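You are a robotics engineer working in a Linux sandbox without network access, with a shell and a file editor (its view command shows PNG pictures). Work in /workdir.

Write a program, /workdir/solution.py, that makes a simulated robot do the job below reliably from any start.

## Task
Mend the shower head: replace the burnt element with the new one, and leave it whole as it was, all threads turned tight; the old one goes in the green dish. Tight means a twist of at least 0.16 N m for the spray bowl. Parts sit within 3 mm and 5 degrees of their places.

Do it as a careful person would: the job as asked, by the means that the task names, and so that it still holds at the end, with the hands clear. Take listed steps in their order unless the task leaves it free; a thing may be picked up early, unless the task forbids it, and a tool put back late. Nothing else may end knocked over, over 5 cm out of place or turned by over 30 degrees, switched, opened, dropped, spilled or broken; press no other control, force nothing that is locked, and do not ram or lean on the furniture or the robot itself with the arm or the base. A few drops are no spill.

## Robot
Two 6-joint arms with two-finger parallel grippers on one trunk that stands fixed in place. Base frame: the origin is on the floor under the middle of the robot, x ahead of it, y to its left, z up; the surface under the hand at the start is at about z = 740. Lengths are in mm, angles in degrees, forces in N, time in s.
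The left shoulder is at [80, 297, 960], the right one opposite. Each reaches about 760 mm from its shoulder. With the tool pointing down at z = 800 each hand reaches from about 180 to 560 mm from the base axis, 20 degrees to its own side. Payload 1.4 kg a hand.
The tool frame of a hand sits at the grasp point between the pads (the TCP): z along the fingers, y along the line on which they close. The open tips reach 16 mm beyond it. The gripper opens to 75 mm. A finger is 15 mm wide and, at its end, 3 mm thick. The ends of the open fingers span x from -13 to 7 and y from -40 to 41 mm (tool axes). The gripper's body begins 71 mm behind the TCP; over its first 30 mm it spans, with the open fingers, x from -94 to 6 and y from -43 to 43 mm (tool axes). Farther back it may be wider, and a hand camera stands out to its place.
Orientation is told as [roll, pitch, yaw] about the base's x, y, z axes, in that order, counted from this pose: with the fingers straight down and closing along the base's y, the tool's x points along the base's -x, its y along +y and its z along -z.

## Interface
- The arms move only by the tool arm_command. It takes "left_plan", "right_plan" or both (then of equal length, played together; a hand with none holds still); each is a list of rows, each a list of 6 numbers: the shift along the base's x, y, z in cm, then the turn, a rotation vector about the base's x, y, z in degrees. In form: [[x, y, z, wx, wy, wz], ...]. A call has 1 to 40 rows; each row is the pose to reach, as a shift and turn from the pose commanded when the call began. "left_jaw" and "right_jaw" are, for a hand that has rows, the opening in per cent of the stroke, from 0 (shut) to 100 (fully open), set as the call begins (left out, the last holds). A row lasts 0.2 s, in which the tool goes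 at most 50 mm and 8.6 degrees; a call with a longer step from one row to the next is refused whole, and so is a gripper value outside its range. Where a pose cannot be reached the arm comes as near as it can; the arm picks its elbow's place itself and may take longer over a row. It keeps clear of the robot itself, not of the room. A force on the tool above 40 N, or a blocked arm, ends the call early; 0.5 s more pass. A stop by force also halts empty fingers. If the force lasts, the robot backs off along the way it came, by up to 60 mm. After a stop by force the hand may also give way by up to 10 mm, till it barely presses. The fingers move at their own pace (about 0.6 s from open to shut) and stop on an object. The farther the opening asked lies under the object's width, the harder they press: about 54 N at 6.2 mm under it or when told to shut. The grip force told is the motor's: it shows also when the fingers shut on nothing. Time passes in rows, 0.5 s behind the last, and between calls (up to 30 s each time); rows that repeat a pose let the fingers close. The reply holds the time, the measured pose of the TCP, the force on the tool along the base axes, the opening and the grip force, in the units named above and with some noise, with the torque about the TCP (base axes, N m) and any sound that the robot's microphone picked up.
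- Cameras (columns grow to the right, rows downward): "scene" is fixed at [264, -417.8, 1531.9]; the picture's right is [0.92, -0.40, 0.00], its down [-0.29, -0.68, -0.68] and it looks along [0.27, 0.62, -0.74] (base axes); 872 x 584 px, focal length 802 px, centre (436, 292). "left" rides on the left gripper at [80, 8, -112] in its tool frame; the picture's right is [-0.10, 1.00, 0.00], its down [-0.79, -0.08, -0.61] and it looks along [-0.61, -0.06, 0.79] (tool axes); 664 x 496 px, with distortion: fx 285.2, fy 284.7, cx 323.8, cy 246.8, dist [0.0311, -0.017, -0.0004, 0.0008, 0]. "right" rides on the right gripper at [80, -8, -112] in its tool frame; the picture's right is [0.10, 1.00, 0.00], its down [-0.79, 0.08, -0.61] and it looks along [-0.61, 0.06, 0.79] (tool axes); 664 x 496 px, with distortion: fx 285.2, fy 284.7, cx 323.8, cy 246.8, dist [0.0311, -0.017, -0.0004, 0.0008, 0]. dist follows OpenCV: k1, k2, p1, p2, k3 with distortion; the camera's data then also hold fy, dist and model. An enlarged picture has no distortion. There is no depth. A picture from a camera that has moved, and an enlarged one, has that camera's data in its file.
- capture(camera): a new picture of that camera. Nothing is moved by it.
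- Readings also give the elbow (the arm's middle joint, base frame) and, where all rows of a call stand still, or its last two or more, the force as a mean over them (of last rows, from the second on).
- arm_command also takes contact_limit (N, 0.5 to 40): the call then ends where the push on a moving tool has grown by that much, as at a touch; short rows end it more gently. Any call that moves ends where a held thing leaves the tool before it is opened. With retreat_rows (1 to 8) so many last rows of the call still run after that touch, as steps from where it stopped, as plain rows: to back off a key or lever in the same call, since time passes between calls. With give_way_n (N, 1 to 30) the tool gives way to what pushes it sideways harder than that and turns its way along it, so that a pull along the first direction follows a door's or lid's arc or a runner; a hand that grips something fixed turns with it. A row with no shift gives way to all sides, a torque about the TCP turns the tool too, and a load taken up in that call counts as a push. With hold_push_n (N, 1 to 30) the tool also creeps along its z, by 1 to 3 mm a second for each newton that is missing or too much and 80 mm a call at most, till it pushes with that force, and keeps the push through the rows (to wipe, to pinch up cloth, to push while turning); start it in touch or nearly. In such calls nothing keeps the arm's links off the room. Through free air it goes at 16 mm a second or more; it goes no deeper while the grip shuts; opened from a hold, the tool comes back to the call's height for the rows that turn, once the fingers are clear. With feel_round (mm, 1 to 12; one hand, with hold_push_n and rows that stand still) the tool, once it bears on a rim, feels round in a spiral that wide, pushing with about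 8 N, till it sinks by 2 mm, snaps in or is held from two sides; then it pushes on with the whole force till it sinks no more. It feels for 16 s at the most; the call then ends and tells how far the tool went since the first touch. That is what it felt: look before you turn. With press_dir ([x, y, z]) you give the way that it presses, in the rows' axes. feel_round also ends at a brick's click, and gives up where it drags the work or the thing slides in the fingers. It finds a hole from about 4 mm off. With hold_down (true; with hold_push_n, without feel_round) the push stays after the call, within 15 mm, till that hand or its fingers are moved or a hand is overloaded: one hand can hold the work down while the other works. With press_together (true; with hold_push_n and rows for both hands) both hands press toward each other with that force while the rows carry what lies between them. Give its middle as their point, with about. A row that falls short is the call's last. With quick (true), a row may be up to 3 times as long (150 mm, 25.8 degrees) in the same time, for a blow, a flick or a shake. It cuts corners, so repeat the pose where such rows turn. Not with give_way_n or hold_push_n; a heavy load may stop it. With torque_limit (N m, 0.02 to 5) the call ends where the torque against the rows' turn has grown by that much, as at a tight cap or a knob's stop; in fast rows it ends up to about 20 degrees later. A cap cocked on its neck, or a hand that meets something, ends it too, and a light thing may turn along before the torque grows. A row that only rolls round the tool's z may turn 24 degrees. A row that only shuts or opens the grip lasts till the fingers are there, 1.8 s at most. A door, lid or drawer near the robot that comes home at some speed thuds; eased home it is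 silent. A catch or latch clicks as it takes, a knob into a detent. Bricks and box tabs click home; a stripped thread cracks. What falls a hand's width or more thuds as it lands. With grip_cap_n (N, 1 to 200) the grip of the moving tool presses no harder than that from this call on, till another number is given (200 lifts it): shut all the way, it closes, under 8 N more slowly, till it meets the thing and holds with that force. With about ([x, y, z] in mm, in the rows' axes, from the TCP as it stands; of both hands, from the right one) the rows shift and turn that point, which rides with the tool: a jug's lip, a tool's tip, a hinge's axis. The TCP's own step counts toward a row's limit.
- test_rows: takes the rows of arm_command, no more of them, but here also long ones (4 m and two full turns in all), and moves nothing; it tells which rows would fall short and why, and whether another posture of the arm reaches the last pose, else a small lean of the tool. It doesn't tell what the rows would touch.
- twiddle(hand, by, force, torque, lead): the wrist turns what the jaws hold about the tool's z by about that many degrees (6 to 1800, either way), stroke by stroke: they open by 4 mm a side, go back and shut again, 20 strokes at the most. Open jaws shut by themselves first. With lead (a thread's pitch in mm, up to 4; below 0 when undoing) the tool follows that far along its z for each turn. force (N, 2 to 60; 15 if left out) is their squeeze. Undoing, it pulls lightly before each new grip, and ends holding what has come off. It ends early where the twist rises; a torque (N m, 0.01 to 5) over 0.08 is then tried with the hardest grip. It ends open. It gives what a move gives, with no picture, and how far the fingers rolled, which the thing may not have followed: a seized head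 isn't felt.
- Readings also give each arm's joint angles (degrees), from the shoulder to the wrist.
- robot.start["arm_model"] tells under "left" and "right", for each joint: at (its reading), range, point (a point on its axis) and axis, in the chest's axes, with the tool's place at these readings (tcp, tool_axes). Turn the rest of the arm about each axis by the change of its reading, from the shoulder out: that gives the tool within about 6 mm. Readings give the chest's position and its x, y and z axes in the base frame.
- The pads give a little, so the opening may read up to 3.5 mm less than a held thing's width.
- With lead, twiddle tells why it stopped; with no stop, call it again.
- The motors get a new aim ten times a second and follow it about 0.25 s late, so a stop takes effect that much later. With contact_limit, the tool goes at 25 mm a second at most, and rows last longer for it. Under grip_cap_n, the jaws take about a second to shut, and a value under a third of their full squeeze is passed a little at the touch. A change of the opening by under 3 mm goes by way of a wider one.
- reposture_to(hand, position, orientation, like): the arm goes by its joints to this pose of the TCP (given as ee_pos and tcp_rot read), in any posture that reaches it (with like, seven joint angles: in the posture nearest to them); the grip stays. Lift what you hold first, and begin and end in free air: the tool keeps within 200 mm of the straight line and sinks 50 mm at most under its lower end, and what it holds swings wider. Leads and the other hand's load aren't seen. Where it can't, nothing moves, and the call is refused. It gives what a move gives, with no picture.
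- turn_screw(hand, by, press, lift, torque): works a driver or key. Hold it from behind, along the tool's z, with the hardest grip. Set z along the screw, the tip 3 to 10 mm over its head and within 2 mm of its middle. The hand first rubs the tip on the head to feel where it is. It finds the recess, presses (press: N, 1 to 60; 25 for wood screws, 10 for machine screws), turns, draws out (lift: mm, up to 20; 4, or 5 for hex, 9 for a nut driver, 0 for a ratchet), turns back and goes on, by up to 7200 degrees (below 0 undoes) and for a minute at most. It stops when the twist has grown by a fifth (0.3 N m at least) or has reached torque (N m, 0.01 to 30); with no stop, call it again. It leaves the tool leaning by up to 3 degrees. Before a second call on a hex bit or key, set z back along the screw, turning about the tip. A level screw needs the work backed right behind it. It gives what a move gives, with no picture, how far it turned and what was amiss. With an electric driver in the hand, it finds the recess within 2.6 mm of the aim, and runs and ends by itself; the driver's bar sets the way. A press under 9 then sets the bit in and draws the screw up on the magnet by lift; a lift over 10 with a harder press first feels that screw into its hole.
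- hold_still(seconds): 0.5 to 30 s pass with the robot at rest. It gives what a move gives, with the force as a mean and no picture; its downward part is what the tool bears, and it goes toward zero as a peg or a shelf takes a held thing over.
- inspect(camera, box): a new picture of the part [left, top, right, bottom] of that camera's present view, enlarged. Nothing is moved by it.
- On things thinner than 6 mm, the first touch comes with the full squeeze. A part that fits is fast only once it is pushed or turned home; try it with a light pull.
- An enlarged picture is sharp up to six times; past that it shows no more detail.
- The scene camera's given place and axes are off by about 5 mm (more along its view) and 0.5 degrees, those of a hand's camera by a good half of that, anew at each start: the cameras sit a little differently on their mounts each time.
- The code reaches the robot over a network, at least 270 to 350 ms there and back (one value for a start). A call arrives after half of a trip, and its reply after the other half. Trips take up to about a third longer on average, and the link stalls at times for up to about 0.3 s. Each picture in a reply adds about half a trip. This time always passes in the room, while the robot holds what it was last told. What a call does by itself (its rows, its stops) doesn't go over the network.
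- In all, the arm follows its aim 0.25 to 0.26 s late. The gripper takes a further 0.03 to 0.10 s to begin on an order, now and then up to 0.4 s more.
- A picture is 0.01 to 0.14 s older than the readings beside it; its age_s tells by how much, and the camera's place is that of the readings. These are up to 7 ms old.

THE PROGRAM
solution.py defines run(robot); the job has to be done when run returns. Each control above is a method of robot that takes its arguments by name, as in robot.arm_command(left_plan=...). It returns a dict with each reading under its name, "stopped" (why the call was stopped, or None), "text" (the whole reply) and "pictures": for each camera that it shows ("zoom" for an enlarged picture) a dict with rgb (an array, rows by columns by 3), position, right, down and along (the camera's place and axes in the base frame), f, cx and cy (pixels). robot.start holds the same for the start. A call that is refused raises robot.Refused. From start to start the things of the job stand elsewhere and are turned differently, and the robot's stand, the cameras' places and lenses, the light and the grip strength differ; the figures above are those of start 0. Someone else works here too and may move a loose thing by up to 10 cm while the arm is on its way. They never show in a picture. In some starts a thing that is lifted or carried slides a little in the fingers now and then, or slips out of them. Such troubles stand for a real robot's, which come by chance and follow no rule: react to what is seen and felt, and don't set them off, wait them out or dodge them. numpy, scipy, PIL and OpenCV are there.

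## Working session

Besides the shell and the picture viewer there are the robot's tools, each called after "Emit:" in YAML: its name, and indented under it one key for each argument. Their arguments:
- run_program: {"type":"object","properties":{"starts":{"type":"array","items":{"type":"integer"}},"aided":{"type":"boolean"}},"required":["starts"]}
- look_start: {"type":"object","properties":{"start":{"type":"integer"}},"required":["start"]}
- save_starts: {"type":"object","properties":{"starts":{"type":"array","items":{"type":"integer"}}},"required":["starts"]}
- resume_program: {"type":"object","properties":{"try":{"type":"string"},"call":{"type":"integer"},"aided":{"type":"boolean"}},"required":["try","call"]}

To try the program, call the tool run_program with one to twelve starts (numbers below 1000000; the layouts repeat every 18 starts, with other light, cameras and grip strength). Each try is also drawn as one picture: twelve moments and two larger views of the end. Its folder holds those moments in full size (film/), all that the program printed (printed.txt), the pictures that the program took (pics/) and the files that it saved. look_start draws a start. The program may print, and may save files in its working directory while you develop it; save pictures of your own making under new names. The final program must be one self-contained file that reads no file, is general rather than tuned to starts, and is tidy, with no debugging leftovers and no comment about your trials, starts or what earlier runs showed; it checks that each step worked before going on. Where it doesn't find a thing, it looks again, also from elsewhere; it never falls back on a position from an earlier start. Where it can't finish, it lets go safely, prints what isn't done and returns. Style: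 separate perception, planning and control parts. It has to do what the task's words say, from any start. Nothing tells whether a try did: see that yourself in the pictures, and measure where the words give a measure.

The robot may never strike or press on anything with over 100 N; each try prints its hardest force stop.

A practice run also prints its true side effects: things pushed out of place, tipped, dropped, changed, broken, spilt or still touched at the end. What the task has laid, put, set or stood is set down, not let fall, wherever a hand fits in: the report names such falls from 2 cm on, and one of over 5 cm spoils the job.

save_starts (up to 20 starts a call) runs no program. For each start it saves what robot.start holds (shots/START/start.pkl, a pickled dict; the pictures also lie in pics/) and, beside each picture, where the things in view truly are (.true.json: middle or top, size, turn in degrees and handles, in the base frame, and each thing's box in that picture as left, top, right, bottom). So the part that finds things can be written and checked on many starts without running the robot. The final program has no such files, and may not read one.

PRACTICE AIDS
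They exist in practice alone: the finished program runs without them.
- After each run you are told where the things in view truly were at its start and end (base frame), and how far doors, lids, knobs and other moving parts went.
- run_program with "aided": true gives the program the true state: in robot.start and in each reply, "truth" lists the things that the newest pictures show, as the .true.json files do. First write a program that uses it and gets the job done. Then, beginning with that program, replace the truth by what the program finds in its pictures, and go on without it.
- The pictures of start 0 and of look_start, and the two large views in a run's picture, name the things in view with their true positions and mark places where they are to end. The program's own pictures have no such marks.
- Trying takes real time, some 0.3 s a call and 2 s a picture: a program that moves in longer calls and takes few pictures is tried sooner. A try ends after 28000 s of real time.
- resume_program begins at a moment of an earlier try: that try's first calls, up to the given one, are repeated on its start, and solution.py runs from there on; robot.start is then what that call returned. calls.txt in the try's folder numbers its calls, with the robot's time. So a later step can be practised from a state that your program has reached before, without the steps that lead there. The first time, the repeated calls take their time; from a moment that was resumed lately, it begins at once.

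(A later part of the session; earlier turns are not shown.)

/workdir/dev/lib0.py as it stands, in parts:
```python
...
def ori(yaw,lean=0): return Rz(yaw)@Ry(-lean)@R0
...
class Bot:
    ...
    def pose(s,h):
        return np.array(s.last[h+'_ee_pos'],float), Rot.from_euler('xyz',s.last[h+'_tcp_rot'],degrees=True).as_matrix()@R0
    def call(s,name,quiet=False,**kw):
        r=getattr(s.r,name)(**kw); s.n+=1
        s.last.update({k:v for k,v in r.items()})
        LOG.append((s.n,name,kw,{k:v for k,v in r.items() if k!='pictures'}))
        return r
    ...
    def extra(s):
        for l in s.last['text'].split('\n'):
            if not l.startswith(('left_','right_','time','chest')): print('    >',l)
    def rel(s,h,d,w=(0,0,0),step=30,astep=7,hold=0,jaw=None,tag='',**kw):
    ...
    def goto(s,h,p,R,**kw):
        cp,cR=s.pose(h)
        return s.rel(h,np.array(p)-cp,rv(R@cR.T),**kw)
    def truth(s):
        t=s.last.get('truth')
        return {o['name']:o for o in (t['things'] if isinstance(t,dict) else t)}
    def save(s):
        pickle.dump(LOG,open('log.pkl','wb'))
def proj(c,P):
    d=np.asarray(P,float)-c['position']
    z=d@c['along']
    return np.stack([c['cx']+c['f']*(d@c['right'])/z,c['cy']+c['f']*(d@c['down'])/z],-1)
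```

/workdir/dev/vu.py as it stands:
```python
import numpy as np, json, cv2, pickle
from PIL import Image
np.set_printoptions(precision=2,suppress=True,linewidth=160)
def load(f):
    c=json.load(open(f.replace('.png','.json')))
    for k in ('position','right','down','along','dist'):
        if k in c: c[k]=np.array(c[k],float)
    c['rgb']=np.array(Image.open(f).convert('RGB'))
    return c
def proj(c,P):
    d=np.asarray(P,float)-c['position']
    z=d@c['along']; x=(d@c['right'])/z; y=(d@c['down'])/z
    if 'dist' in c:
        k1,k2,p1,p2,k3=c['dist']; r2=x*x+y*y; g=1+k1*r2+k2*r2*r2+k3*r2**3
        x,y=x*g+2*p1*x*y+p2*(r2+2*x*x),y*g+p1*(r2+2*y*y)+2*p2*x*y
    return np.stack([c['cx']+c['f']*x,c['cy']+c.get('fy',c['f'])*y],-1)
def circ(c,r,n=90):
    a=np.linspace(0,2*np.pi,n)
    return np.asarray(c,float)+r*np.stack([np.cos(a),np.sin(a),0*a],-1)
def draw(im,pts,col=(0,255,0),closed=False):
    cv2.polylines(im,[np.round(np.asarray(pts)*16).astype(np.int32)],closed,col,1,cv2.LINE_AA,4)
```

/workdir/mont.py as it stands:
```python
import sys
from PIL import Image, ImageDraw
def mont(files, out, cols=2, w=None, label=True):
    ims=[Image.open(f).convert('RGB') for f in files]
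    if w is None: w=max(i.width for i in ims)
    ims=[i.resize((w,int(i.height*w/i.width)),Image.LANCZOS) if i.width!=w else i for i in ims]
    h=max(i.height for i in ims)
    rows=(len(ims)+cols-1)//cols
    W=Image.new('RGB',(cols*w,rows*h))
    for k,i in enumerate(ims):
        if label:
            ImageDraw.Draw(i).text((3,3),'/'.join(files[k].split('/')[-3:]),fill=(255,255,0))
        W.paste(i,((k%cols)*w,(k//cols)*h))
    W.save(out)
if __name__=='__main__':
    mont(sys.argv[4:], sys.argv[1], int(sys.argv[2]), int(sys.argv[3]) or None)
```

View /workdir/pics/m.png

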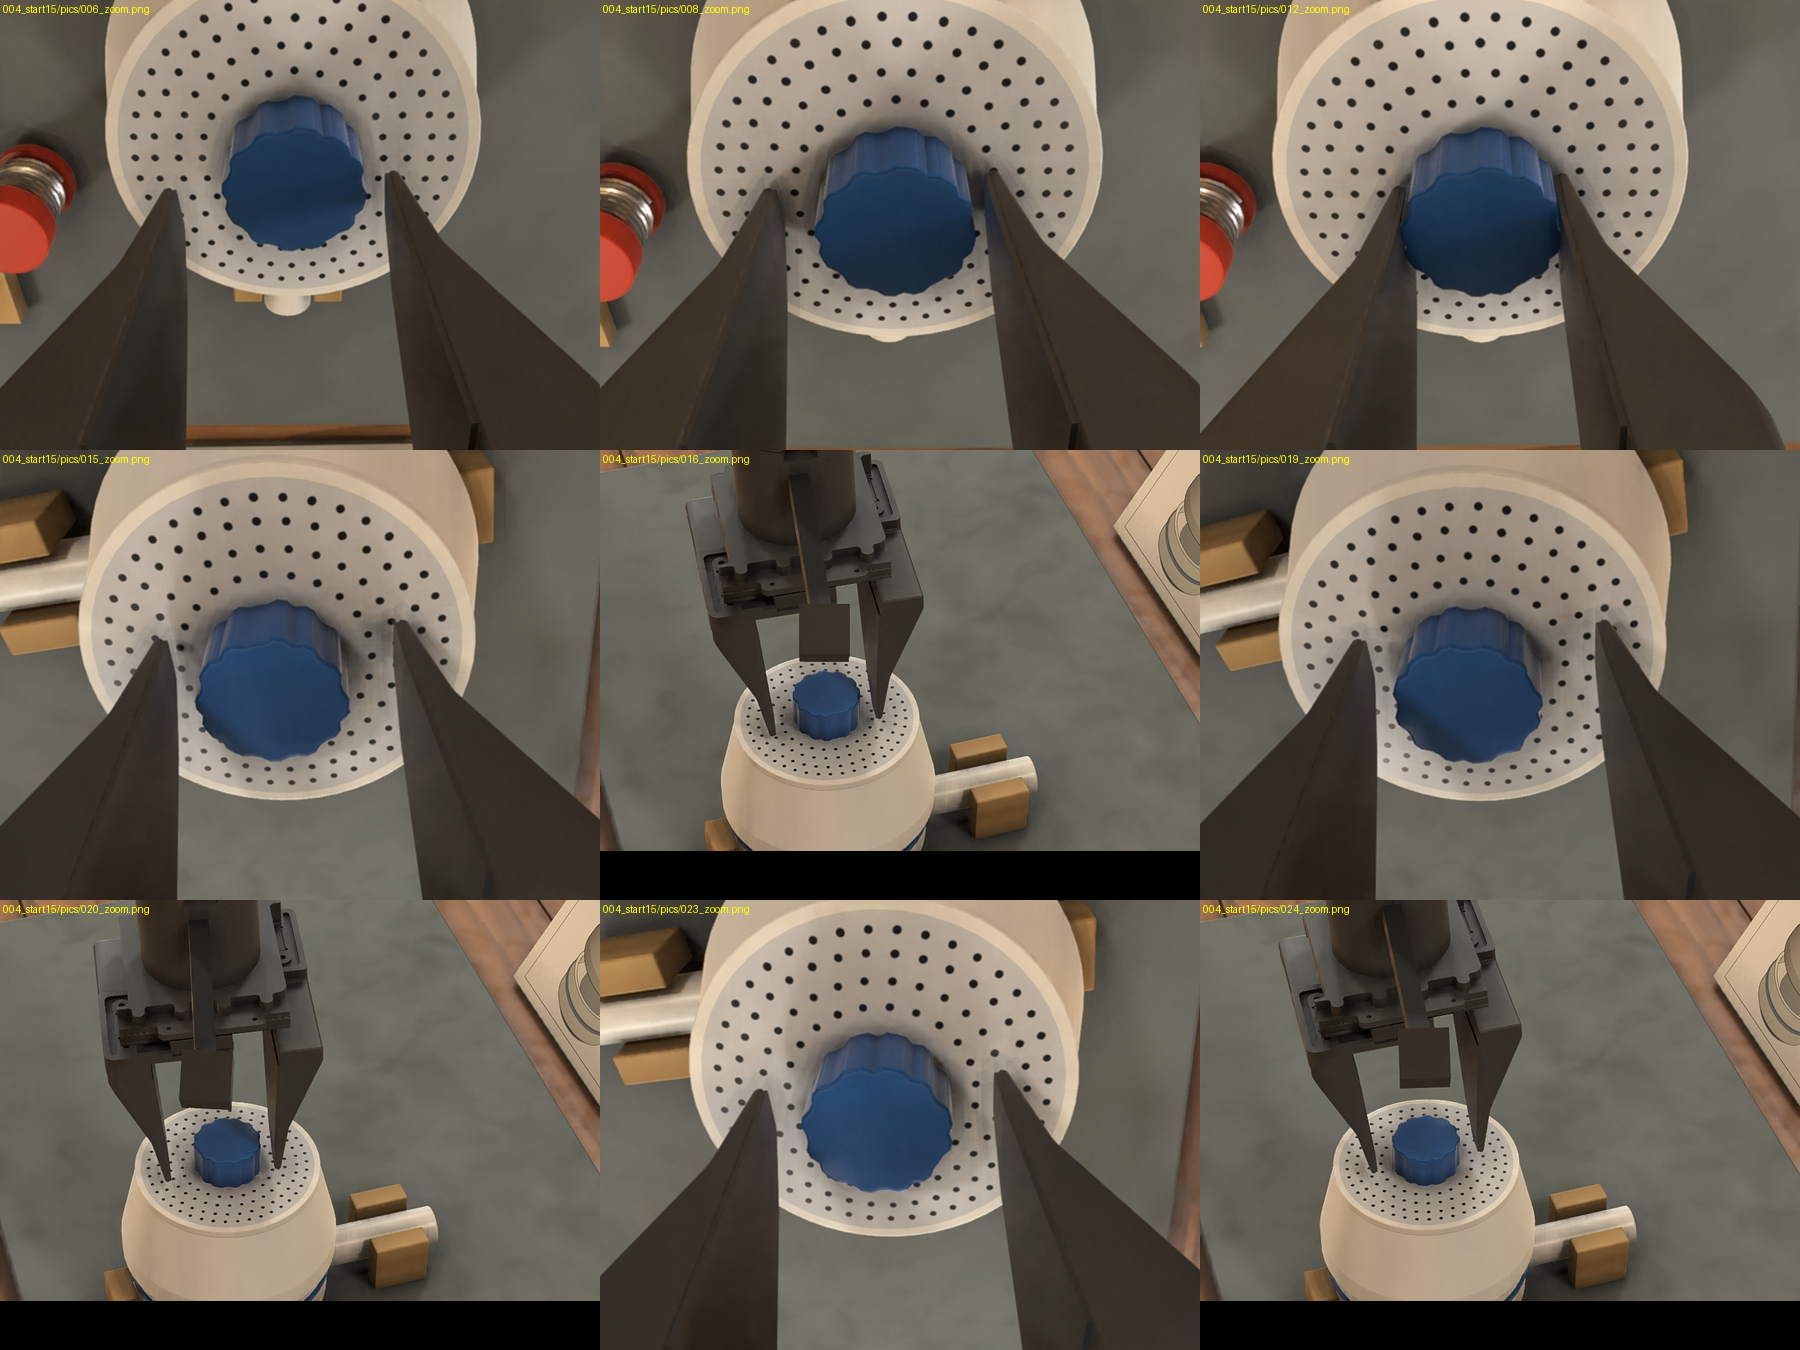

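Emit:
resume_program:
  try: "004_start15"
  call: 19
  aided: true

```text
start 15: the program ran to its end; ended at 282 s after 2 calls; force stops 0; side effects: shower bowl is still touched; picture: runs/005_start15/film.png
truly, at the start (base frame, mm): new element middle [532.0, 87.0, 776.0], turned 104.0 degrees; spray bowl middle [475.0, 190.0, 824.0], turned -90.0 degrees; scrap dish top [475.0, -75.0, 756.0], turned -90.0 degrees; shower housing middle [507.0, 190.0, 774.0], turned -90.0 degrees; green dish middle [475.0, -75.0, 763.0], turned -90.0 degrees; shower work board middle [535.0, 190.0, 761.0], turned -90.0 degrees
truly, at the end (base frame, mm): heating chamber middle [475.0, 191.0, 810.0], turned -93.0 degrees; new element middle [532.0, 87.0, 776.0], turned 104.0 degrees; spray bowl middle [469.0, 209.0, 825.0], turned 130.0 degrees; scrap dish top [475.0, -75.0, 756.0], turned -90.0 degrees; shower housing middle [506.0, 191.0, 774.0], turned -91.0 degrees; shower work board middle [535.0, 190.0, 761.0], turned -90.0 degrees; green dish middle [475.0, -75.0, 763.0], turned -90.0 degrees; shower leaflet middle [830.0, 196.0, 873.0], turned -89.0 degrees
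[1] t=281.1 twiddle left p=[450.7, 196.3, 872.5] r=[0.4, 2.4, 49.8] F=[-1.1, 0.2, -0.1] T=[-0.01, -0.03, 0.0] w=0.0 g=33.3 q=[8.8, 38.8, 0.0, 77.6, 65.2, 88.2, 58.5] stop=the grip shut on nothing pics=[]
    > fingers rolled: -254.0
    > strokes: 4
    > stopped: the grip shut on nothing
{'name': 'spray bowl', 'centre': [469.0, 209.0, 825.0], 'size': [112.0, 112.0, 72.0], 'yaw': 130.0, 'tilt': 20, 'foot_top_z': [766.0, 884.0]}
```

View /workdir/runs/005_start15/film.png

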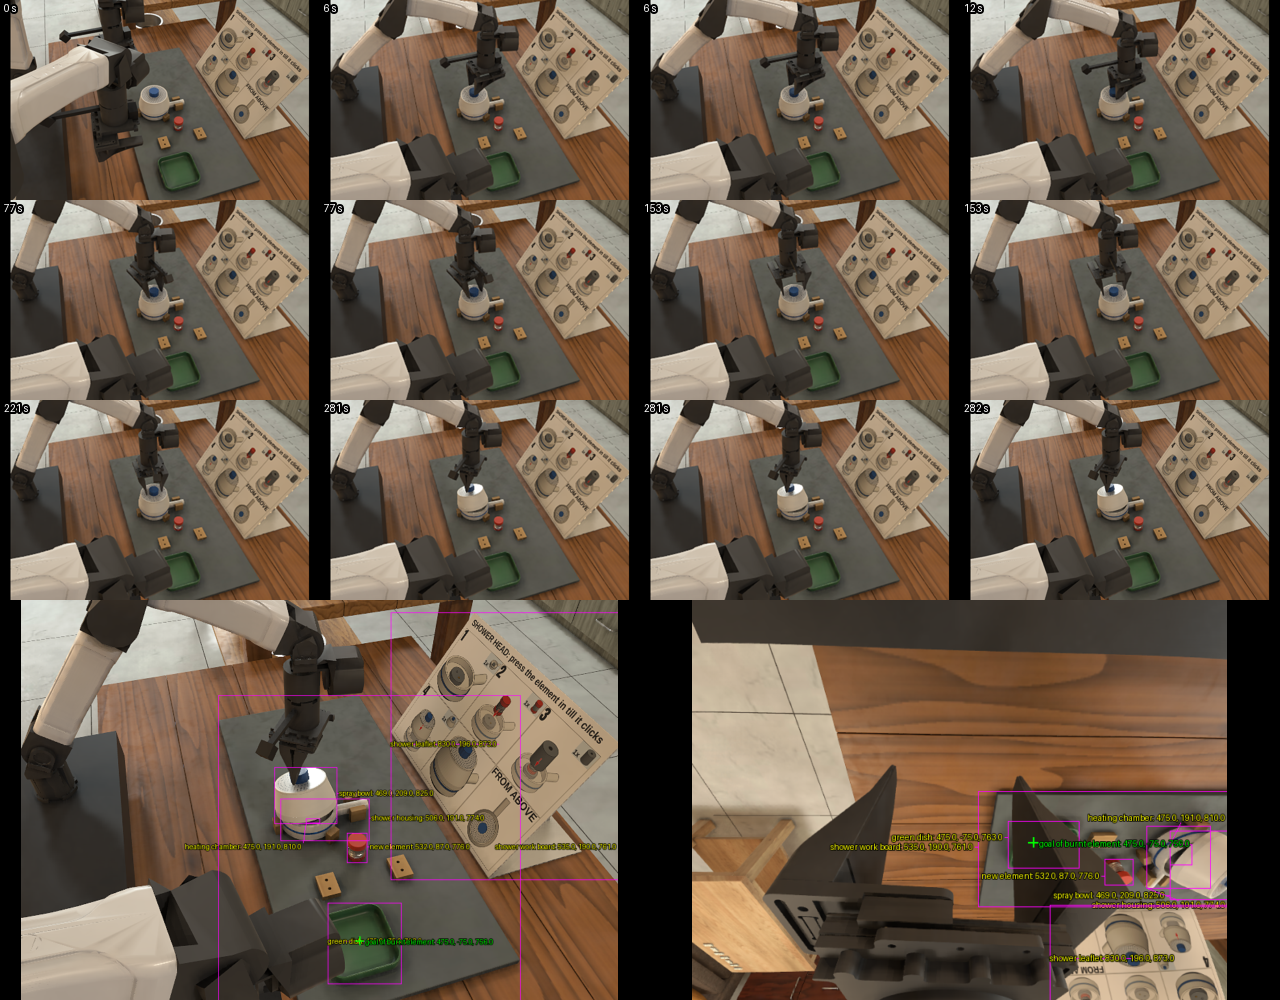

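```bash
cd /workdir; cat > /tmp/a.py <<'EOF'
import sys; sys.path.insert(0,'/workdir/dev')
from vu import *
from scipy.optimize import least_squares
from scipy.spatial.transform import Rotation as Rot
c=load('runs/004_start15/pics/006_zoom.png')
c2=load('runs/004_start15/pics/023_zoom.png')
def dots(c):
    g=c['rgb'].astype(np.float32).mean(2)
    bg=cv2.morphologyEx(g,cv2.MORPH_CLOSE,cv2.getStructuringElement(cv2.MORPH_ELLIPSE,(19,19)))
    d=(bg-g)/(bg+1)
    n,lab,st,cen=cv2.connectedComponentsWithStats((d>0.35).astype(np.uint8))
    out=[]
    for i in range(1,n):
        if 12<st[i,4]<200 and max(st[i,2:4])<18 and bg[int(cen[i,1]),int(cen[i,0])]>90:
            m=cv2.dilate((lab==i).astype(np.uint8),np.ones((3,3)))>0
            y,x=np.nonzero(m); w=d[m]
            out.append((np.sum(x*w)/w.sum(),np.sum(y*w)/w.sum(),st[i,4]))
    return np.array(out)
def back(c,uv,z):
    d=c['along']+np.outer((uv[:,0]+.5-c['cx'])/c['f'],c['right'])+np.outer((uv[:,1]+.5-c['cy'])/c['f'],c['down'])
    return c['position']+d*((z-c['position'][2])/d[:,2])[:,None]
import matplotlib; matplotlib.use('Agg'); import matplotlib.pyplot as plt
fig,ax=plt.subplots(1,2,figsize=(14,7))
for a,cc,z in zip(ax,(c,c2),(844,851)):
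    D=dots(cc); P=back(cc,D,z); a.plot(P[:,0],P[:,1],'o'); a.set_aspect('equal'); print(len(D))
plt.savefig('pics/m.png')
EOF
python3 /tmp/a.py
```

```text
Traceback (most recent call last):
  File "/tmp/a.py", line 22, in <module>
    import matplotlib; matplotlib.use('Agg'); import matplotlib.pyplot as plt
    ^^^^^^^^^^^^^^^^^
ModuleNotFoundError: No module named 'matplotlib'
```

```bash
cd /workdir; python3 - <<'EOF'
s=open('/tmp/a.py').read()
s=s[:s.index('import matplotlib')]+'''
im=np.full((700,1400,3),255,np.uint8)
for k,(cc,z) in enumerate(zip((c,c2),(844,851))):
    D=dots(cc); P=back(cc,D,z); print(len(D))
    m=(P[:,:2].max(0)+P[:,:2].min(0))/2
    r=np.linalg.norm(P[:,:2]-m,axis=1); print(m,np.sort(r).round(1))
    for p in P: cv2.circle(im,(int(350+700*k+(p[1]-m[1])*7),int(350+(p[0]-m[0])*7)),4,(0,0,0),-1)
Image.fromarray(im).save('pics/m.png')
'''
open('/tmp/a.py','w').write(s)
EOF
python3 /tmp/a.py
```

```text
116
[481.04 178.26] [ 9.6  9.9 12.1 15.2 15.5 16.  16.1 17.5 17.7 18.8 19.6 19.9 21.1 22.3 22.4 22.4 22.5 22.5 23.5 23.6 25.2 25.3 25.4 25.7 26.8 27.2 27.4 27.5 27.5 28.2 28.5
 28.7 28.8 29.5 29.6 29.8 30.  30.1 30.9 31.4 31.5 31.7 31.8 32.  33.3 33.4 33.5 33.6 33.6 33.7 34.2 34.4 35.  35.2 35.4 35.7 35.9 36.  36.4 36.5 36.6 36.8
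 37.  37.1 37.2 37.7 38.  38.1 38.2 38.8 39.  39.3 39.7 39.9 40.9 41.2 41.3 41.3 41.7 42.4 42.4 42.9 43.  43.  43.2 43.2 43.8 44.5 44.6 45.6 46.1 46.3 46.6
 47.3 47.5 48.3 48.4 48.9 49.  49.3 49.3 49.5 50.4 50.7 51.2 51.6 52.4 52.6 53.2 53.4 53.8 54.  54.1 54.2 54.3 54.4]
106
[472.98 187.32] [16.1 17.5 22.7 22.8 22.8 22.8 22.9 22.9 22.9 23.  23.  23.  23.1 23.1 23.3 23.3 23.3 23.3 23.4 28.7 28.7 28.8 28.8 28.9 28.9 29.  29.  29.  29.  29.  29.
 29.1 29.1 29.1 29.2 29.2 29.2 29.2 29.3 29.3 29.6 30.4 34.8 34.8 34.8 34.9 34.9 34.9 34.9 34.9 35.  35.  35.  35.  35.1 35.1 35.1 35.1 35.1 35.1 35.1 35.1
 35.1 35.1 35.2 35.2 35.3 35.3 35.3 35.3 35.3 35.3 39.8 39.8 39.8 39.9 39.9 39.9 39.9 39.9 39.9 39.9 40.  40.  40.  40.  40.1 40.1 40.1 40.1 40.1 40.1 40.1
 40.1 40.1 40.2 40.2 40.2 40.2 40.2 40.2 40.3 40.3 40.3 40.3 40.3]
```

View /workdir/pics/m.png

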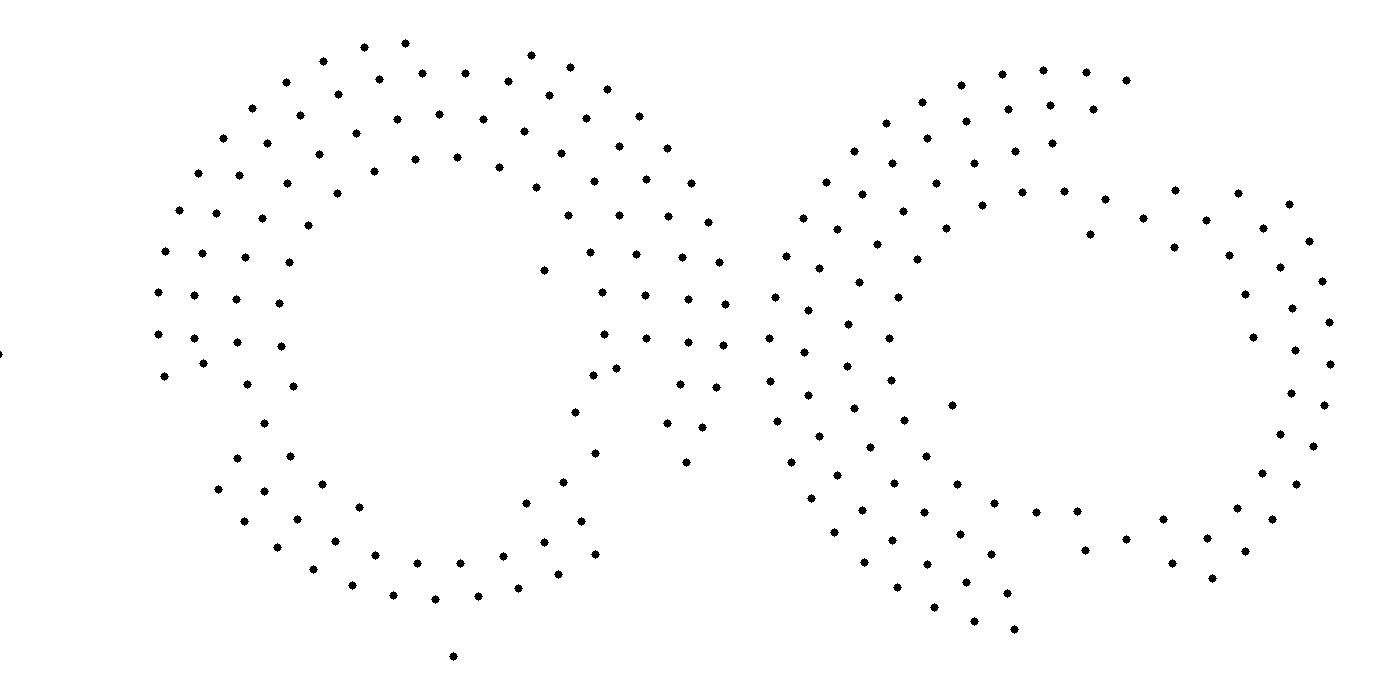

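```bash
cd /workdir; python3 - <<'EOF'
s=open('/tmp/a.py').read()
s=s[:s.index('im=np.full')]+'''
for f,z,ce in (('006',844,(475,190)),('008',844,(475,190)),('015',846,(475,190)),('019',848,(475,190)),('023',851,(473,187))):
    cc=load(f'runs/004_start15/pics/{f}_zoom.png')
    D=dots(cc)
    rr=np.array([23,29,35,40.])
    def plane(x):
        d=cc['along']+np.outer((D[:,0]+.5-cc['cx'])/cc['f'],cc['right'])+np.outer((D[:,1]+.5-cc['cy'])/cc['f'],cc['down'])
        R=Rot.from_rotvec([x[3],x[4],0]).as_matrix()
        o=(cc['position']-x[:3])@R; d=d@R
        return (o-d*(o[2]/d[:,2])[:,None])[:,:2]
    def res(x):
        r=np.linalg.norm(plane(x),axis=1); e=r[:,None]-rr
        return e[np.arange(len(r)),np.abs(e).argmin(1)]
    best=None
    for dx in range(-6,7,3):
        for dy in range(-9,10,3):
            o=least_squares(res,[ce[0]+dx,ce[1]+dy,z,0,0],loss='cauchy',f_scale=.2,x_scale=[1,1,1,.02,.02])
            if best is None or o.cost<best.cost: best=o
    x=best.x; P=plane(x); r=np.linalg.norm(P,axis=1); a=np.arctan2(P[:,1],P[:,0])
    print(f,x[:3],np.degrees(x[3:]),np.median(abs(best.fun)))
    for R in rr:
        m=abs(r-R)<.4
        sc=[abs(np.exp(1j*n*a[m]).mean()) for n in range(15,50)]
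        n=15+np.argmax(sc); print('   ',R,m.sum(),r[m].mean().round(3),n,round(max(sc),3),(np.degrees(np.angle(np.exp(1j*n*a[m]).mean()))/n).round(2))
'''
open('/tmp/a.py','w').write(s)
EOF
python3 /tmp/a.py
```

```text
006 [ 418.42  166.5  1006.01] [-202.69  -25.2 ] 1.5631940186722204e-13
    23.0 0 nan 15 nan nan
    29.0 0 nan 15 nan nan
    35.0 0 nan 15 nan nan
    40.0 116 40.0 19 1.0 4.31
008 [475.59 191.12 845.47] [-0.19  1.  ] 0.025580847076753344
    23.0 11 23.026 24 0.999 -5.58
    29.0 20 28.968 30 0.996 0.34
    35.0 31 34.999 36 0.997 4.38
    40.0 36 40.008 42 0.999 -1.35
015 [473.94 188.07 846.73] [-0.29  0.67] 0.025883338912056075
    23.0 16 23.001 24 1.0 4.37
    29.0 20 28.969 30 0.999 -4.65
    35.0 29 35.01 36 0.999 -0.63
    40.0 34 40.007 42 0.999 2.24
019 [473.89 186.72 848.96] [-0.29  0.7 ] 0.024390773324917348
    23.0 16 23.004 24 1.0 -2.06
    29.0 21 28.992 30 0.999 -2.08
    35.0 28 34.991 36 0.999 -2.05
    40.0 33 40.004 42 0.999 -2.05
023 [459.87 123.85 965.54] [ 85.34 231.19] 1.0658141036401503e-14
    23.0 0 nan 15 nan nan
    29.0 106 29.0 29 1.0 -5.68
    35.0 0 nan 15 nan nan
    40.0 0 nan 15 nan nan/tmp/a.py:45: RuntimeWarning: Mean of empty slice.
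  sc=[abs(np.exp(1j*n*a[m]).mean()) for n in range(15,50)]
numpy/_core/_methods.py:144: RuntimeWarning: invalid value encountered in scalar divide
  ret = ret.dtype.type(ret / rcount)
/tmp/a.py:46: RuntimeWarning: Mean of empty slice.
  n=15+np.argmax(sc); print('   ',R,m.sum(),r[m].mean().round(3),n,round(max(sc),3),(np.degrees(np.angle(np.exp(1j*n*a[m]).mean()))/n).round(2))
```

```bash
cd /workdir; cat > dev/e3.py <<'EOF'
def run(robot):
    b=Bot(robot); h='left'
    Z=[200,110,460,310]
    def tr(): 
        b.call('inspect',camera=h,box=Z); T=b.truth(); print('   ',[(n,T[n]['centre'],T[n]['yaw'],T[n]['tilt']) for n in ('spray bowl','shower housing') if n in T])
    b.goto(h,[476,190,870],ori(-40),hold=1,jaw=70)
    b.goto(h,[476,190,869],ori(-40),hold=1); tr()
    b.rel(h,[0,0,0],hold=5,jaw=0,grip_cap_n=40)
    b.rel(h,[0,0,1],[0,0,120],hold=1); tr()
    b.rel(h,[0,0,0],hold=3,jaw=70)
    b.goto(h,[476,190,871],ori(-60),hold=1,jaw=70)
    b.goto(h,[476,190,870],ori(-60),hold=1); tr()
    b.rel(h,[0,0,0],hold=5,jaw=0,grip_cap_n=40)
    for i in range(5):
        b.rel(h,[0,0,.25],[0,0,30],hold=1); tr()
    b.rel(h,[0,0,8],step=4,hold=1); tr()
    b.call('inspect',camera='scene',box=[380,160,520,330]); print(b.truth())
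    b.save()
EOF
cat dev/lib0.py dev/e3.py > solution.py; sed -i 's/if not l.startswith((/if not l.startswith(("left joints","right joints",/' dev/lib0.py solution.py
```

```text
(no output)
```

Emit:
resume_program:
  try: "004_start15"
  call: 19
  aided: true

```text
start 15: the program ran to its end; ended at 261 s after 24 calls; force stops 0; side effects: shower bowl is still touched; picture: runs/006_start15/film.png
truly, at the start (base frame, mm): new element middle [532.0, 87.0, 776.0], turned 104.0 degrees; spray bowl middle [475.0, 190.0, 824.0], turned -90.0 degrees; scrap dish top [475.0, -75.0, 756.0], turned -90.0 degrees; shower housing middle [507.0, 190.0, 774.0], turned -90.0 degrees; green dish middle [475.0, -75.0, 763.0], turned -90.0 degrees; shower work board middle [535.0, 190.0, 761.0], turned -90.0 degrees
truly, at the end (base frame, mm): heating chamber middle [476.0, 189.0, 810.0], turned -90.0 degrees; new element middle [532.0, 87.0, 776.0], turned 104.0 degrees; spray bowl middle [481.0, 191.0, 839.0], turned 157.0 degrees; scrap dish top [475.0, -75.0, 756.0], turned -90.0 degrees; shower housing middle [508.0, 190.0, 774.0], turned -89.0 degrees; shower work board middle [535.0, 190.0, 761.0], turned -90.0 degrees; green dish middle [475.0, -75.0, 763.0], turned -90.0 degrees; shower leaflet middle [830.0, 196.0, 873.0], turned -89.0 degrees
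=251.2  left p=[475.5, 190.6, 871.1] r=[1.1, 0.1, -1.9] F=[-6.5, 2.4, -0.1] T=[0.0, 0.08, -0.05] w=32.9 g=38.6 q=[14.0, 50.1, 0.0, 57.9, 72.4, 91.0, 12.1] stop=None pics=[]
    [('spray bowl', [476.0, 189.0, 833.0], 67.0, 1), ('shower housing', [507.0, 190.0, 776.0], -89.0, 0)]
[16] t=253.6  left p=[474.6, 189.8, 870.2] r=[1.1, 0.2, 28.3] F=[0.4, -0.7, -0.8] T=[0.04, -0.02, -0.07] w=32.9 g=38.3 q=[11.4, 47.6, 0.0, 62.5, 70.8, 90.7, 39.7] stop=None pics=[]
    [('spray bowl', [476.0, 189.0, 832.0], 97.0, 0), ('shower housing', [508.0, 190.0, 774.0], -89.0, 0)]
[18] t=256.0  left p=[474.0, 188.3, 870.0] r=[1.5, 0.1, 58.3] F=[4.0, -0.9, -0.2] T=[0.01, 0.02, -0.03] w=32.9 g=38.5 q=[9.8, 43.2, 0.0, 70.2, 68.1, 90.5, 68.1] stop=None pics=[]
    [('spray bowl', [477.0, 190.0, 832.0], 127.0, 0), ('shower housing', [508.0, 190.0, 774.0], -89.0, 0)]
[20] t=258.4  left p=[473.7, 186.6, 869.4] r=[1.4, -0.4, 88.4] F=[3.7, -1.3, -0.2] T=[-0.04, 0.05, -0.01] w=32.9 g=38.0 q=[9.6, 37.7, 0.0, 79.5, 64.2, 90.2, 97.9] stop=None pics=[]
    [('spray bowl', [476.0, 190.0, 832.0], 157.0, 0), ('shower housing', [508.0, 190.0, 774.0], -89.0, 0)]
[22] t=260.2  left p=[477.5, 187.2, 876.8] r=[0.5, -0.6, 88.8] F=[1.7, 0.3, -2.5] T=[-0.06, -0.05, 0.0] w=32.9 g=37.9 q=[9.5, 37.2, 0.0, 78.6, 64.8, 90.5, 98.4] stop=None pics=[]
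    [('spray bowl', [481.0, 191.0, 839.0], 157.0, 1), ('shower housing', [508.0, 190.0, 774.0], -89.0, 0)]
{'new element': {'name': 'new element', 'centre': [532.0, 87.0, 776.0], 'size': [32.0, 32.0, 49.0], 'yaw': 104.0, 'tilt': 0, 'foot_top_z': [752.0, 801.0]}, 'spray bowl': {'name': 'spray bowl', 'centre': [481.0, 191.0, 839.0], 'size': [112.0, 112.0, 72.0], 'yaw': 157.0, 'tilt': 1, 'foot_top_z': [801.0, 877.0]}, 'scrap dish': {'name': 'scrap dish', 'top': [475.0, -75.0, 756.0], 'size': [104.0, 104.0], 'yaw': -90.0}, 'shower housing': {'name': 'shower housing', 'centre': [508.0, 190.0, 774.0], 'size': [104.0, 167.0, 45.0], 'yaw': -89.0, 'tilt': 0, 'foot_top_z': [752.0, 797.0]}, 'shower work board': {'name': 'shower work board', 'centre': [535.0, 190.0, 761.0], 'size': [720.0, 340.0, 42.0], 'yaw': -90.0, 'tilt': 0, 'foot_top_z': [740.0, 782.0]}, 'green dish': {'name': 'green dish', 'centre': [475.0, -75.0, 763.0], 'size': [110.0, 110.0, 22.0], 'yaw': -90.0, 'tilt': 0, 'foot_top_z': [752.0, 774.0]}, 'shower leaflet': {'name': 'shower leaflet', 'centre': [830.0, 196.0, 873.0], 'size': [420.0, 193.0, 265.0], 'yaw': -89.0, 'tilt': 0, 'foot_top_z': [740.0, 1005.0]}}
```

```bash
cd /workdir; R=runs/006_start15; cut -c1-200 $R/printed.txt | head -22; tail -3 $R/calls.txt;  python3 mont.py pics/m.png 3 500 $(ls $R/pics/*zoom.png | tail -3)
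```

```text
[1] t=226.3  left p=[475.9, 189.3, 869.0] r=[-0.6, -0.1, -39.7] F=[4.5, -1.0, -0.2] T=[0.02, 0.0, 0.04] w=52.1 g=0.1 q=[16.9, 49.2, 0.0, 59.8, 71.1, 89.4, -22.7] stop=None pics=[]
[2] t=227.5  left p=[474.4, 190.5, 867.9] r=[-0.1, 0.2, -40.4] F=[4.7, -1.4, 0.1] T=[0.01, 0.04, 0.02] w=52.1 g=0.1 q=[17.1, 48.8, 0.0, 60.9, 70.6, 90.0, -23.3] stop=None pics=[]
    [('spray bowl', [475.0, 191.0, 830.0], -111.0, 0), ('shower housing', [506.0, 190.0, 774.0], -91.0, 0)]
[4] t=230.5  left p=[474.9, 191.7, 868.1] r=[0.3, 0.3, -40.6] F=[5.3, -1.4, 0.1] T=[-0.04, 0.07, 0.0] w=33.3 g=39.6 q=[17.1, 48.7, 0.0, 61.0, 70.4, 90.4, -23.5] stop=None pics=[]
[5] t=235.1  left p=[473.7, 188.2, 868.7] r=[1.2, 1.0, 78.0] F=[4.5, -2.1, 0.1] T=[-0.05, 0.01, -0.07] w=33.3 g=39.0 q=[8.9, 39.4, 0.0, 77.2, 64.7, 89.1, 86.8] stop=None pics=[]
    [('spray bowl', [476.0, 191.0, 831.0], 8.0, 1), ('shower housing', [508.0, 190.0, 775.0], -90.0, 1)]
[7] t=237.3  left p=[473.6, 190.3, 869.1] r=[1.0, 0.4, 79.0] F=[2.5, -0.4, -0.3] T=[-0.04, 0.05, -0.04] w=52.0 g=0.1 q=[8.8, 38.9, 0.0, 77.9, 64.3, 89.7, 87.8] stop=None pics=[]
[8] t=242.3  left p=[476.2, 192.8, 871.5] r=[-0.8, 0.2, -59.0] F=[5.6, -1.2, -0.3] T=[0.02, 0.01, 0.04] w=52.0 g=0.1 q=[18.1, 47.3, 0.0, 62.6, 70.6, 89.5, -40.9] stop=None pics=[]
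[9] t=243.5  left p=[476.5, 188.0, 869.6] r=[-0.3, -0.2, -60.4] F=[3.3, -2.2, 0.1] T=[-0.03, 0.06, 0.03] w=52.0 g=0.1 q=[18.8, 46.9, 0.0, 63.7, 69.4, 89.7, -41.6] stop=None pics=[]
    [('spray bowl', [476.0, 190.0, 831.0], 8.0, 0), ('shower housing', [508.0, 190.0, 774.0], -90.0, 0)]
[11] t=246.8  left p=[478.6, 188.9, 869.3] r=[0.6, -0.4, -60.8] F=[-3.8, 1.9, 0.1] T=[0.03, 0.03, 0.0] w=32.9 g=38.1 q=[18.8, 46.5, 0.0, 64.6, 68.2, 90.2, -42.0] stop=None pics=[]
[12] t=248.7  left p=[476.4, 190.0, 870.6] r=[0.8, -0.3, -32.0] F=[-6.3, 2.3, -1.0] T=[0.04, 0.1, -0.04] w=32.9 g=38.5 q=[16.6, 49.2, 0.0, 59.5, 70.9, 90.7, -15.4] stop=None pics=[]
    [('spray bowl', [475.0, 189.0, 832.0], 37.0, 1), ('shower housing', [507.0, 190.0, 776.0], -89.0, 1)]
[14] t=251.2  left p=[475.5, 190.6, 871.1] r=[1.1, 0.1, -1.9] F=[-6.5, 2.4, -0.1] T=[0.0, 0.08, -0.05] w=32.9 g=38.6 q=[14.0, 50.1, 0.0, 57.9, 72.4, 91.0, 12.1] stop=None pics=[]
    [('spray bowl', [476.0, 189.0, 833.0], 67.0, 1), ('shower housing', [507.0, 190.0, 776.0], -89.0, 0)]
[16] t=253.6  left p=[474.6, 189.8, 870.2] r=[1.1, 0.2, 28.3] F=[0.4, -0.7, -0.8] T=[0.04, -0.02, -0.07] w=32.9 g=38.3 q=[11.4, 47.6, 0.0, 62.5, 70.8, 90.7, 39.7] stop=None pics=[]
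    [('spray bowl', [476.0, 189.0, 832.0], 97.0, 0), ('shower housing', [508.0, 190.0, 774.0], -89.0, 0)]
[18] t=256.0  left p=[474.0, 188.3, 870.0] r=[1.5, 0.1, 58.3] F=[4.0, -0.9, -0.2] T=[0.01, 0.02, -0.03] w=32.9 g=38.5 q=[9.8, 43.2, 0.0, 70.2, 68.1, 90.5, 68.1] stop=None pics=[]
    [('spray bowl', [477.0, 190.0, 832.0], 127.0, 0), ('shower housing', [508.0, 190.0, 774.0], -89.0, 0)]
[20] t=258.4  left p=[473.7, 186.6, 869.4] r=[1.4, -0.4, 88.4] F=[3.7, -1.3, -0.2] T=[-0.04, 0.05, -0.01] w=32.9 g=38.0 q=[9.6, 37.7, 0.0, 79.5, 64.2, 90.2, 97.9] stop=None pics=[]
    [('spray bowl', [476.0, 190.0, 832.0], 157.0, 0), ('shower housing', [508.0, 190.0, 774.0], -89.0, 0)]
[22] t=260.2  left p=[477.5, 187.2, 876.8] r=[0.5, -0.6, 88.8] F=[1.7, 0.3, -2.5] T=[-0.06, -0.05, 0.0] w=32.9 g=37.9 q=[9.5, 37.2, 0.0, 78.6, 64.8, 90.5, 98.4] stop=None pics=[]
41 260.2 s arm_command
42 260.5 s inspect
43 260.9 s inspect
```

View /workdir/pics/m.png

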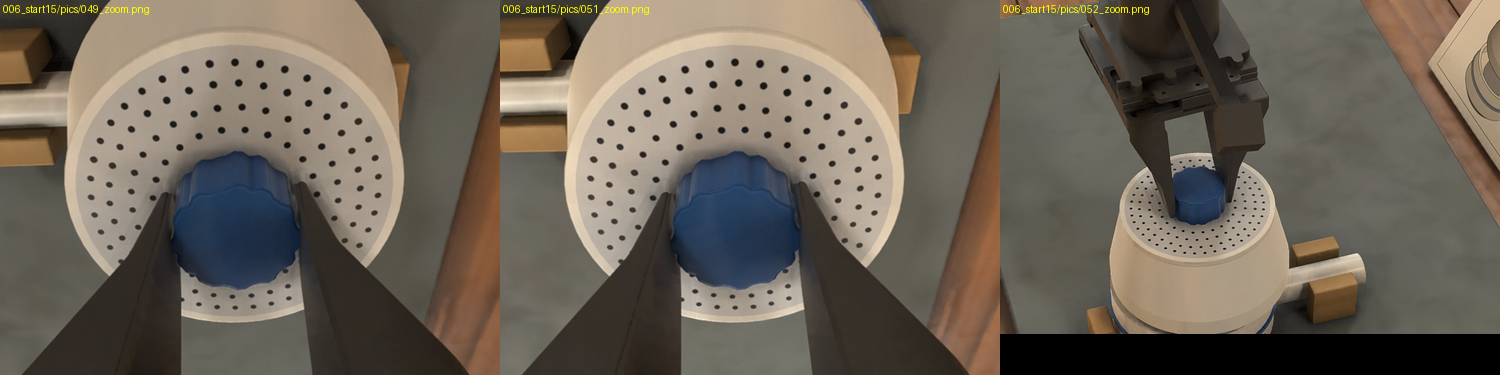

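```bash
cd /workdir; cat >> dev/lib0.py <<'EOF'
def cam_of(b,h):
    p,R=b.pose(h); s=1 if h=='left' else -1
    a=np.array([-0.61,-0.06*s,0.79]);r=np.array([-0.10*s,1,0]);a/=np.linalg.norm(a);r-=a*(a@r);r/=np.linalg.norm(r)
    return dict(position=p+R@[80,8*s,-112],right=R@r,along=R@a,down=R@np.cross(a,r),f=285.2,cx=323.8,cy=246.8)
def zoom(b,cam,P,rad):
    c=cam_of(b,cam) if cam!='scene' else b.scene
    W,H=(872,584) if cam=='scene' else (664,496)
    u=proj(c,P); r=rad*c['f']/((np.array(P)-c['position'])@c['along'])
    box=[max(0,u[0]-r*W/H),max(0,u[1]-r),min(W,u[0]+r*W/H),min(H,u[1]+r)]
    return b.call('inspect',camera=cam,box=[int(x) for x in box])['pictures']['zoom']
def tr(b,*names):
    T=b.truth(); print('    T:',[(n,T[n]['centre'],T[n]['yaw'],T[n]['tilt']) for n in T if any(k in n for k in names)])
EOF
cat > dev/e4.py <<'EOF'
def run(robot):
    b=Bot(robot); h='left'
    b.scene=b.call('capture',camera='scene')['pictures']['scene']
    b.goto(h,[474,188,925],ori(88),step=15)
    b.goto(h,[470,340,925],ori(20),step=20)
    b.goto(h,[470,340,835],ori(20),step=20,hold=1)
    b.rel(h,[0,0,-20],step=3,contact_limit=5,tag='touch')
    b.rel(h,[0,0,0],hold=3,jaw=80)
    b.rel(h,[0,0,60],jaw=100)
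    b.goto(h,[475,190,900],ori(0),hold=1)
    C=[475,190,800]
    b.call('capture',camera=h); print(b.truth())
    zoom(b,h,C,70); zoom(b,'scene',C,70)
    b.goto(h,[430,190,880],ori(0,30),hold=1)
    zoom(b,h,C,70)
    b.goto(h,[500,190,890],ori(0,0),hold=1)
    zoom(b,h,C,70)
    b.save()
EOF
cat dev/lib0.py dev/e4.py > solution.py
```

```text
(no output)
```

Emit:
resume_program:
  try: "006_start15"
  call: 43
  aided: true

```text
start 15: the program ran to its end; ended at 281 s after 15 calls; force stops 0; side effects: none; picture: runs/007_start15/film.png
truly, at the start (base frame, mm): new element middle [532.0, 87.0, 776.0], turned 104.0 degrees; spray bowl middle [475.0, 190.0, 824.0], turned -90.0 degrees; scrap dish top [475.0, -75.0, 756.0], turned -90.0 degrees; shower housing middle [507.0, 190.0, 774.0], turned -90.0 degrees; green dish middle [475.0, -75.0, 763.0], turned -90.0 degrees; shower work board middle [535.0, 190.0, 761.0], turned -90.0 degrees
truly, at the end (base frame, mm): heating chamber middle [475.0, 189.0, 810.0], turned -90.0 degrees; new element middle [532.0, 87.0, 776.0], turned 104.0 degrees; spray bowl middle [470.0, 340.0, 788.0], turned 87.0 degrees; scrap dish top [475.0, -75.0, 756.0], turned -90.0 degrees; shower housing middle [507.0, 190.0, 774.0], turned -89.0 degrees; shower work board middle [535.0, 190.0, 761.0], turned -90.0 degrees; green dish middle [475.0, -75.0, 763.0], turned -90.0 degrees; shower leaflet middle [830.0, 196.0, 873.0], turned -89.0 degrees
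.0, 73.3, 60.2, 90.0, 11.6] stop=stopped in row 7 (left hand): the force on the tool changed by as much as was asked; the commanded pose now lies on the row's line, as far along as the tool got pics=[]
    > stopped in row 7 (left hand): the force on the tool changed by as much as was asked; the commanded pose now lies on the row's line, as far along as the tool got
[6] t=271.6  left p=[467.0, 340.2, 825.5] r=[-0.1, 0.9, 18.3] F=[0.2, -0.5, 0.0] T=[0.03, 0.02, 0.03] w=60.0 g=0.1 q=[-7.0, 47.4, 0.0, 73.3, 60.2, 89.7, 11.3] stop=None pics=[]
[7] t=272.8  left p=[473.1, 341.0, 881.7] r=[-0.3, -0.5, 18.1] F=[1.0, -0.5, -1.4] T=[0.03, -0.02, 0.01] w=75.1 g=0.1 q=[-6.9, 44.5, 0.0, 65.2, 69.8, 89.8, 11.2] stop=None pics=[]
[8] t=275.0  left p=[469.6, 188.6, 903.1] r=[-0.3, 0.7, -0.3] F=[-5.2, 0.9, -1.2] T=[-0.02, 0.0, -0.05] w=75.1 g=0.0 q=[13.6, 48.4, 0.0, 53.6, 78.6, 89.5, 13.3] stop=None pics=[]
{'heating chamber': {'name': 'heating chamber', 'centre': [475.0, 189.0, 810.0], 'size': [54.0, 54.0, 56.0], 'yaw': -90.0, 'tilt': 0, 'foot_top_z': [782.0, 838.0]}, 'new element': {'name': 'new element', 'centre': [532.0, 87.0, 776.0], 'size': [32.0, 32.0, 49.0], 'yaw': 104.0, 'tilt': 0, 'foot_top_z': [752.0, 801.0]}, 'spray bowl': {'name': 'spray bowl', 'centre': [470.0, 340.0, 788.0], 'size': [112.0, 112.0, 72.0], 'yaw': 87.0, 'tilt': 0, 'foot_top_z': [752.0, 824.0]}, 'scrap dish': {'name': 'scrap dish', 'top': [475.0, -75.0, 756.0], 'size': [104.0, 104.0], 'yaw': -90.0}, 'shower housing': {'name': 'shower housing', 'centre': [507.0, 190.0, 774.0], 'size': [104.0, 167.0, 45.0], 'yaw': -89.0, 'tilt': 0, 'foot_top_z': [752.0, 797.0]}, 'shower work board': {'name': 'shower work board', 'centre': [535.0, 190.0, 761.0], 'size': [720.0, 340.0, 42.0], 'yaw': -90.0, 'tilt': 0, 'foot_top_z':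 [740.0, 782.0]}, 'green dish': {'name': 'green dish', 'centre': [475.0, -75.0, 763.0], 'size': [110.0, 110.0, 22.0], 'yaw': -90.0, 'tilt': 0, 'foot_top_z': [752.0, 774.0]}, 'shower leaflet': {'name': 'shower leaflet', 'centre': [830.0, 196.0, 873.0], 'size': [420.0, 193.0, 265.0], 'yaw': -89.0, 'tilt': 0, 'foot_top_z': [740.0, 1005.0]}}
[12] t=278.3  left p=[425.5, 190.9, 876.7] r=[0.4, -28.1, -0.3] F=[2.8, -0.2, -0.9] T=[0.0, 0.01, 0.01] w=75.1 g=0.1 q=[18.6, 13.6, 0.0, 115.1, 24.5, 98.9, 16.3] stop=None pics=[]
[14] t=280.7  left p=[507.4, 188.5, 894.1] r=[0.2, -2.5, 0.7] F=[-6.2, 0.7, -1.4] T=[0.0, -0.02, 0.04] w=75.1 g=0.2 q=[13.0, 58.0, 0.0, 37.4, 82.1, 90.8, 13.7] stop=None pics=[]
```

```bash
cd /workdir; R=runs/007_start15; tail -1 $R/calls.txt; ls $R/pics/*.png | tail -5; python3 mont.py pics/m.png 2 700 $(ls $R/pics/*zoom.png | tail -4)
```

```text
58 280.9 s inspect
runs/007_start15/pics/063_left.png
runs/007_start15/pics/064_zoom.png
runs/007_start15/pics/065_zoom.png
runs/007_start15/pics/067_zoom.png
runs/007_start15/pics/069_zoom.png
```

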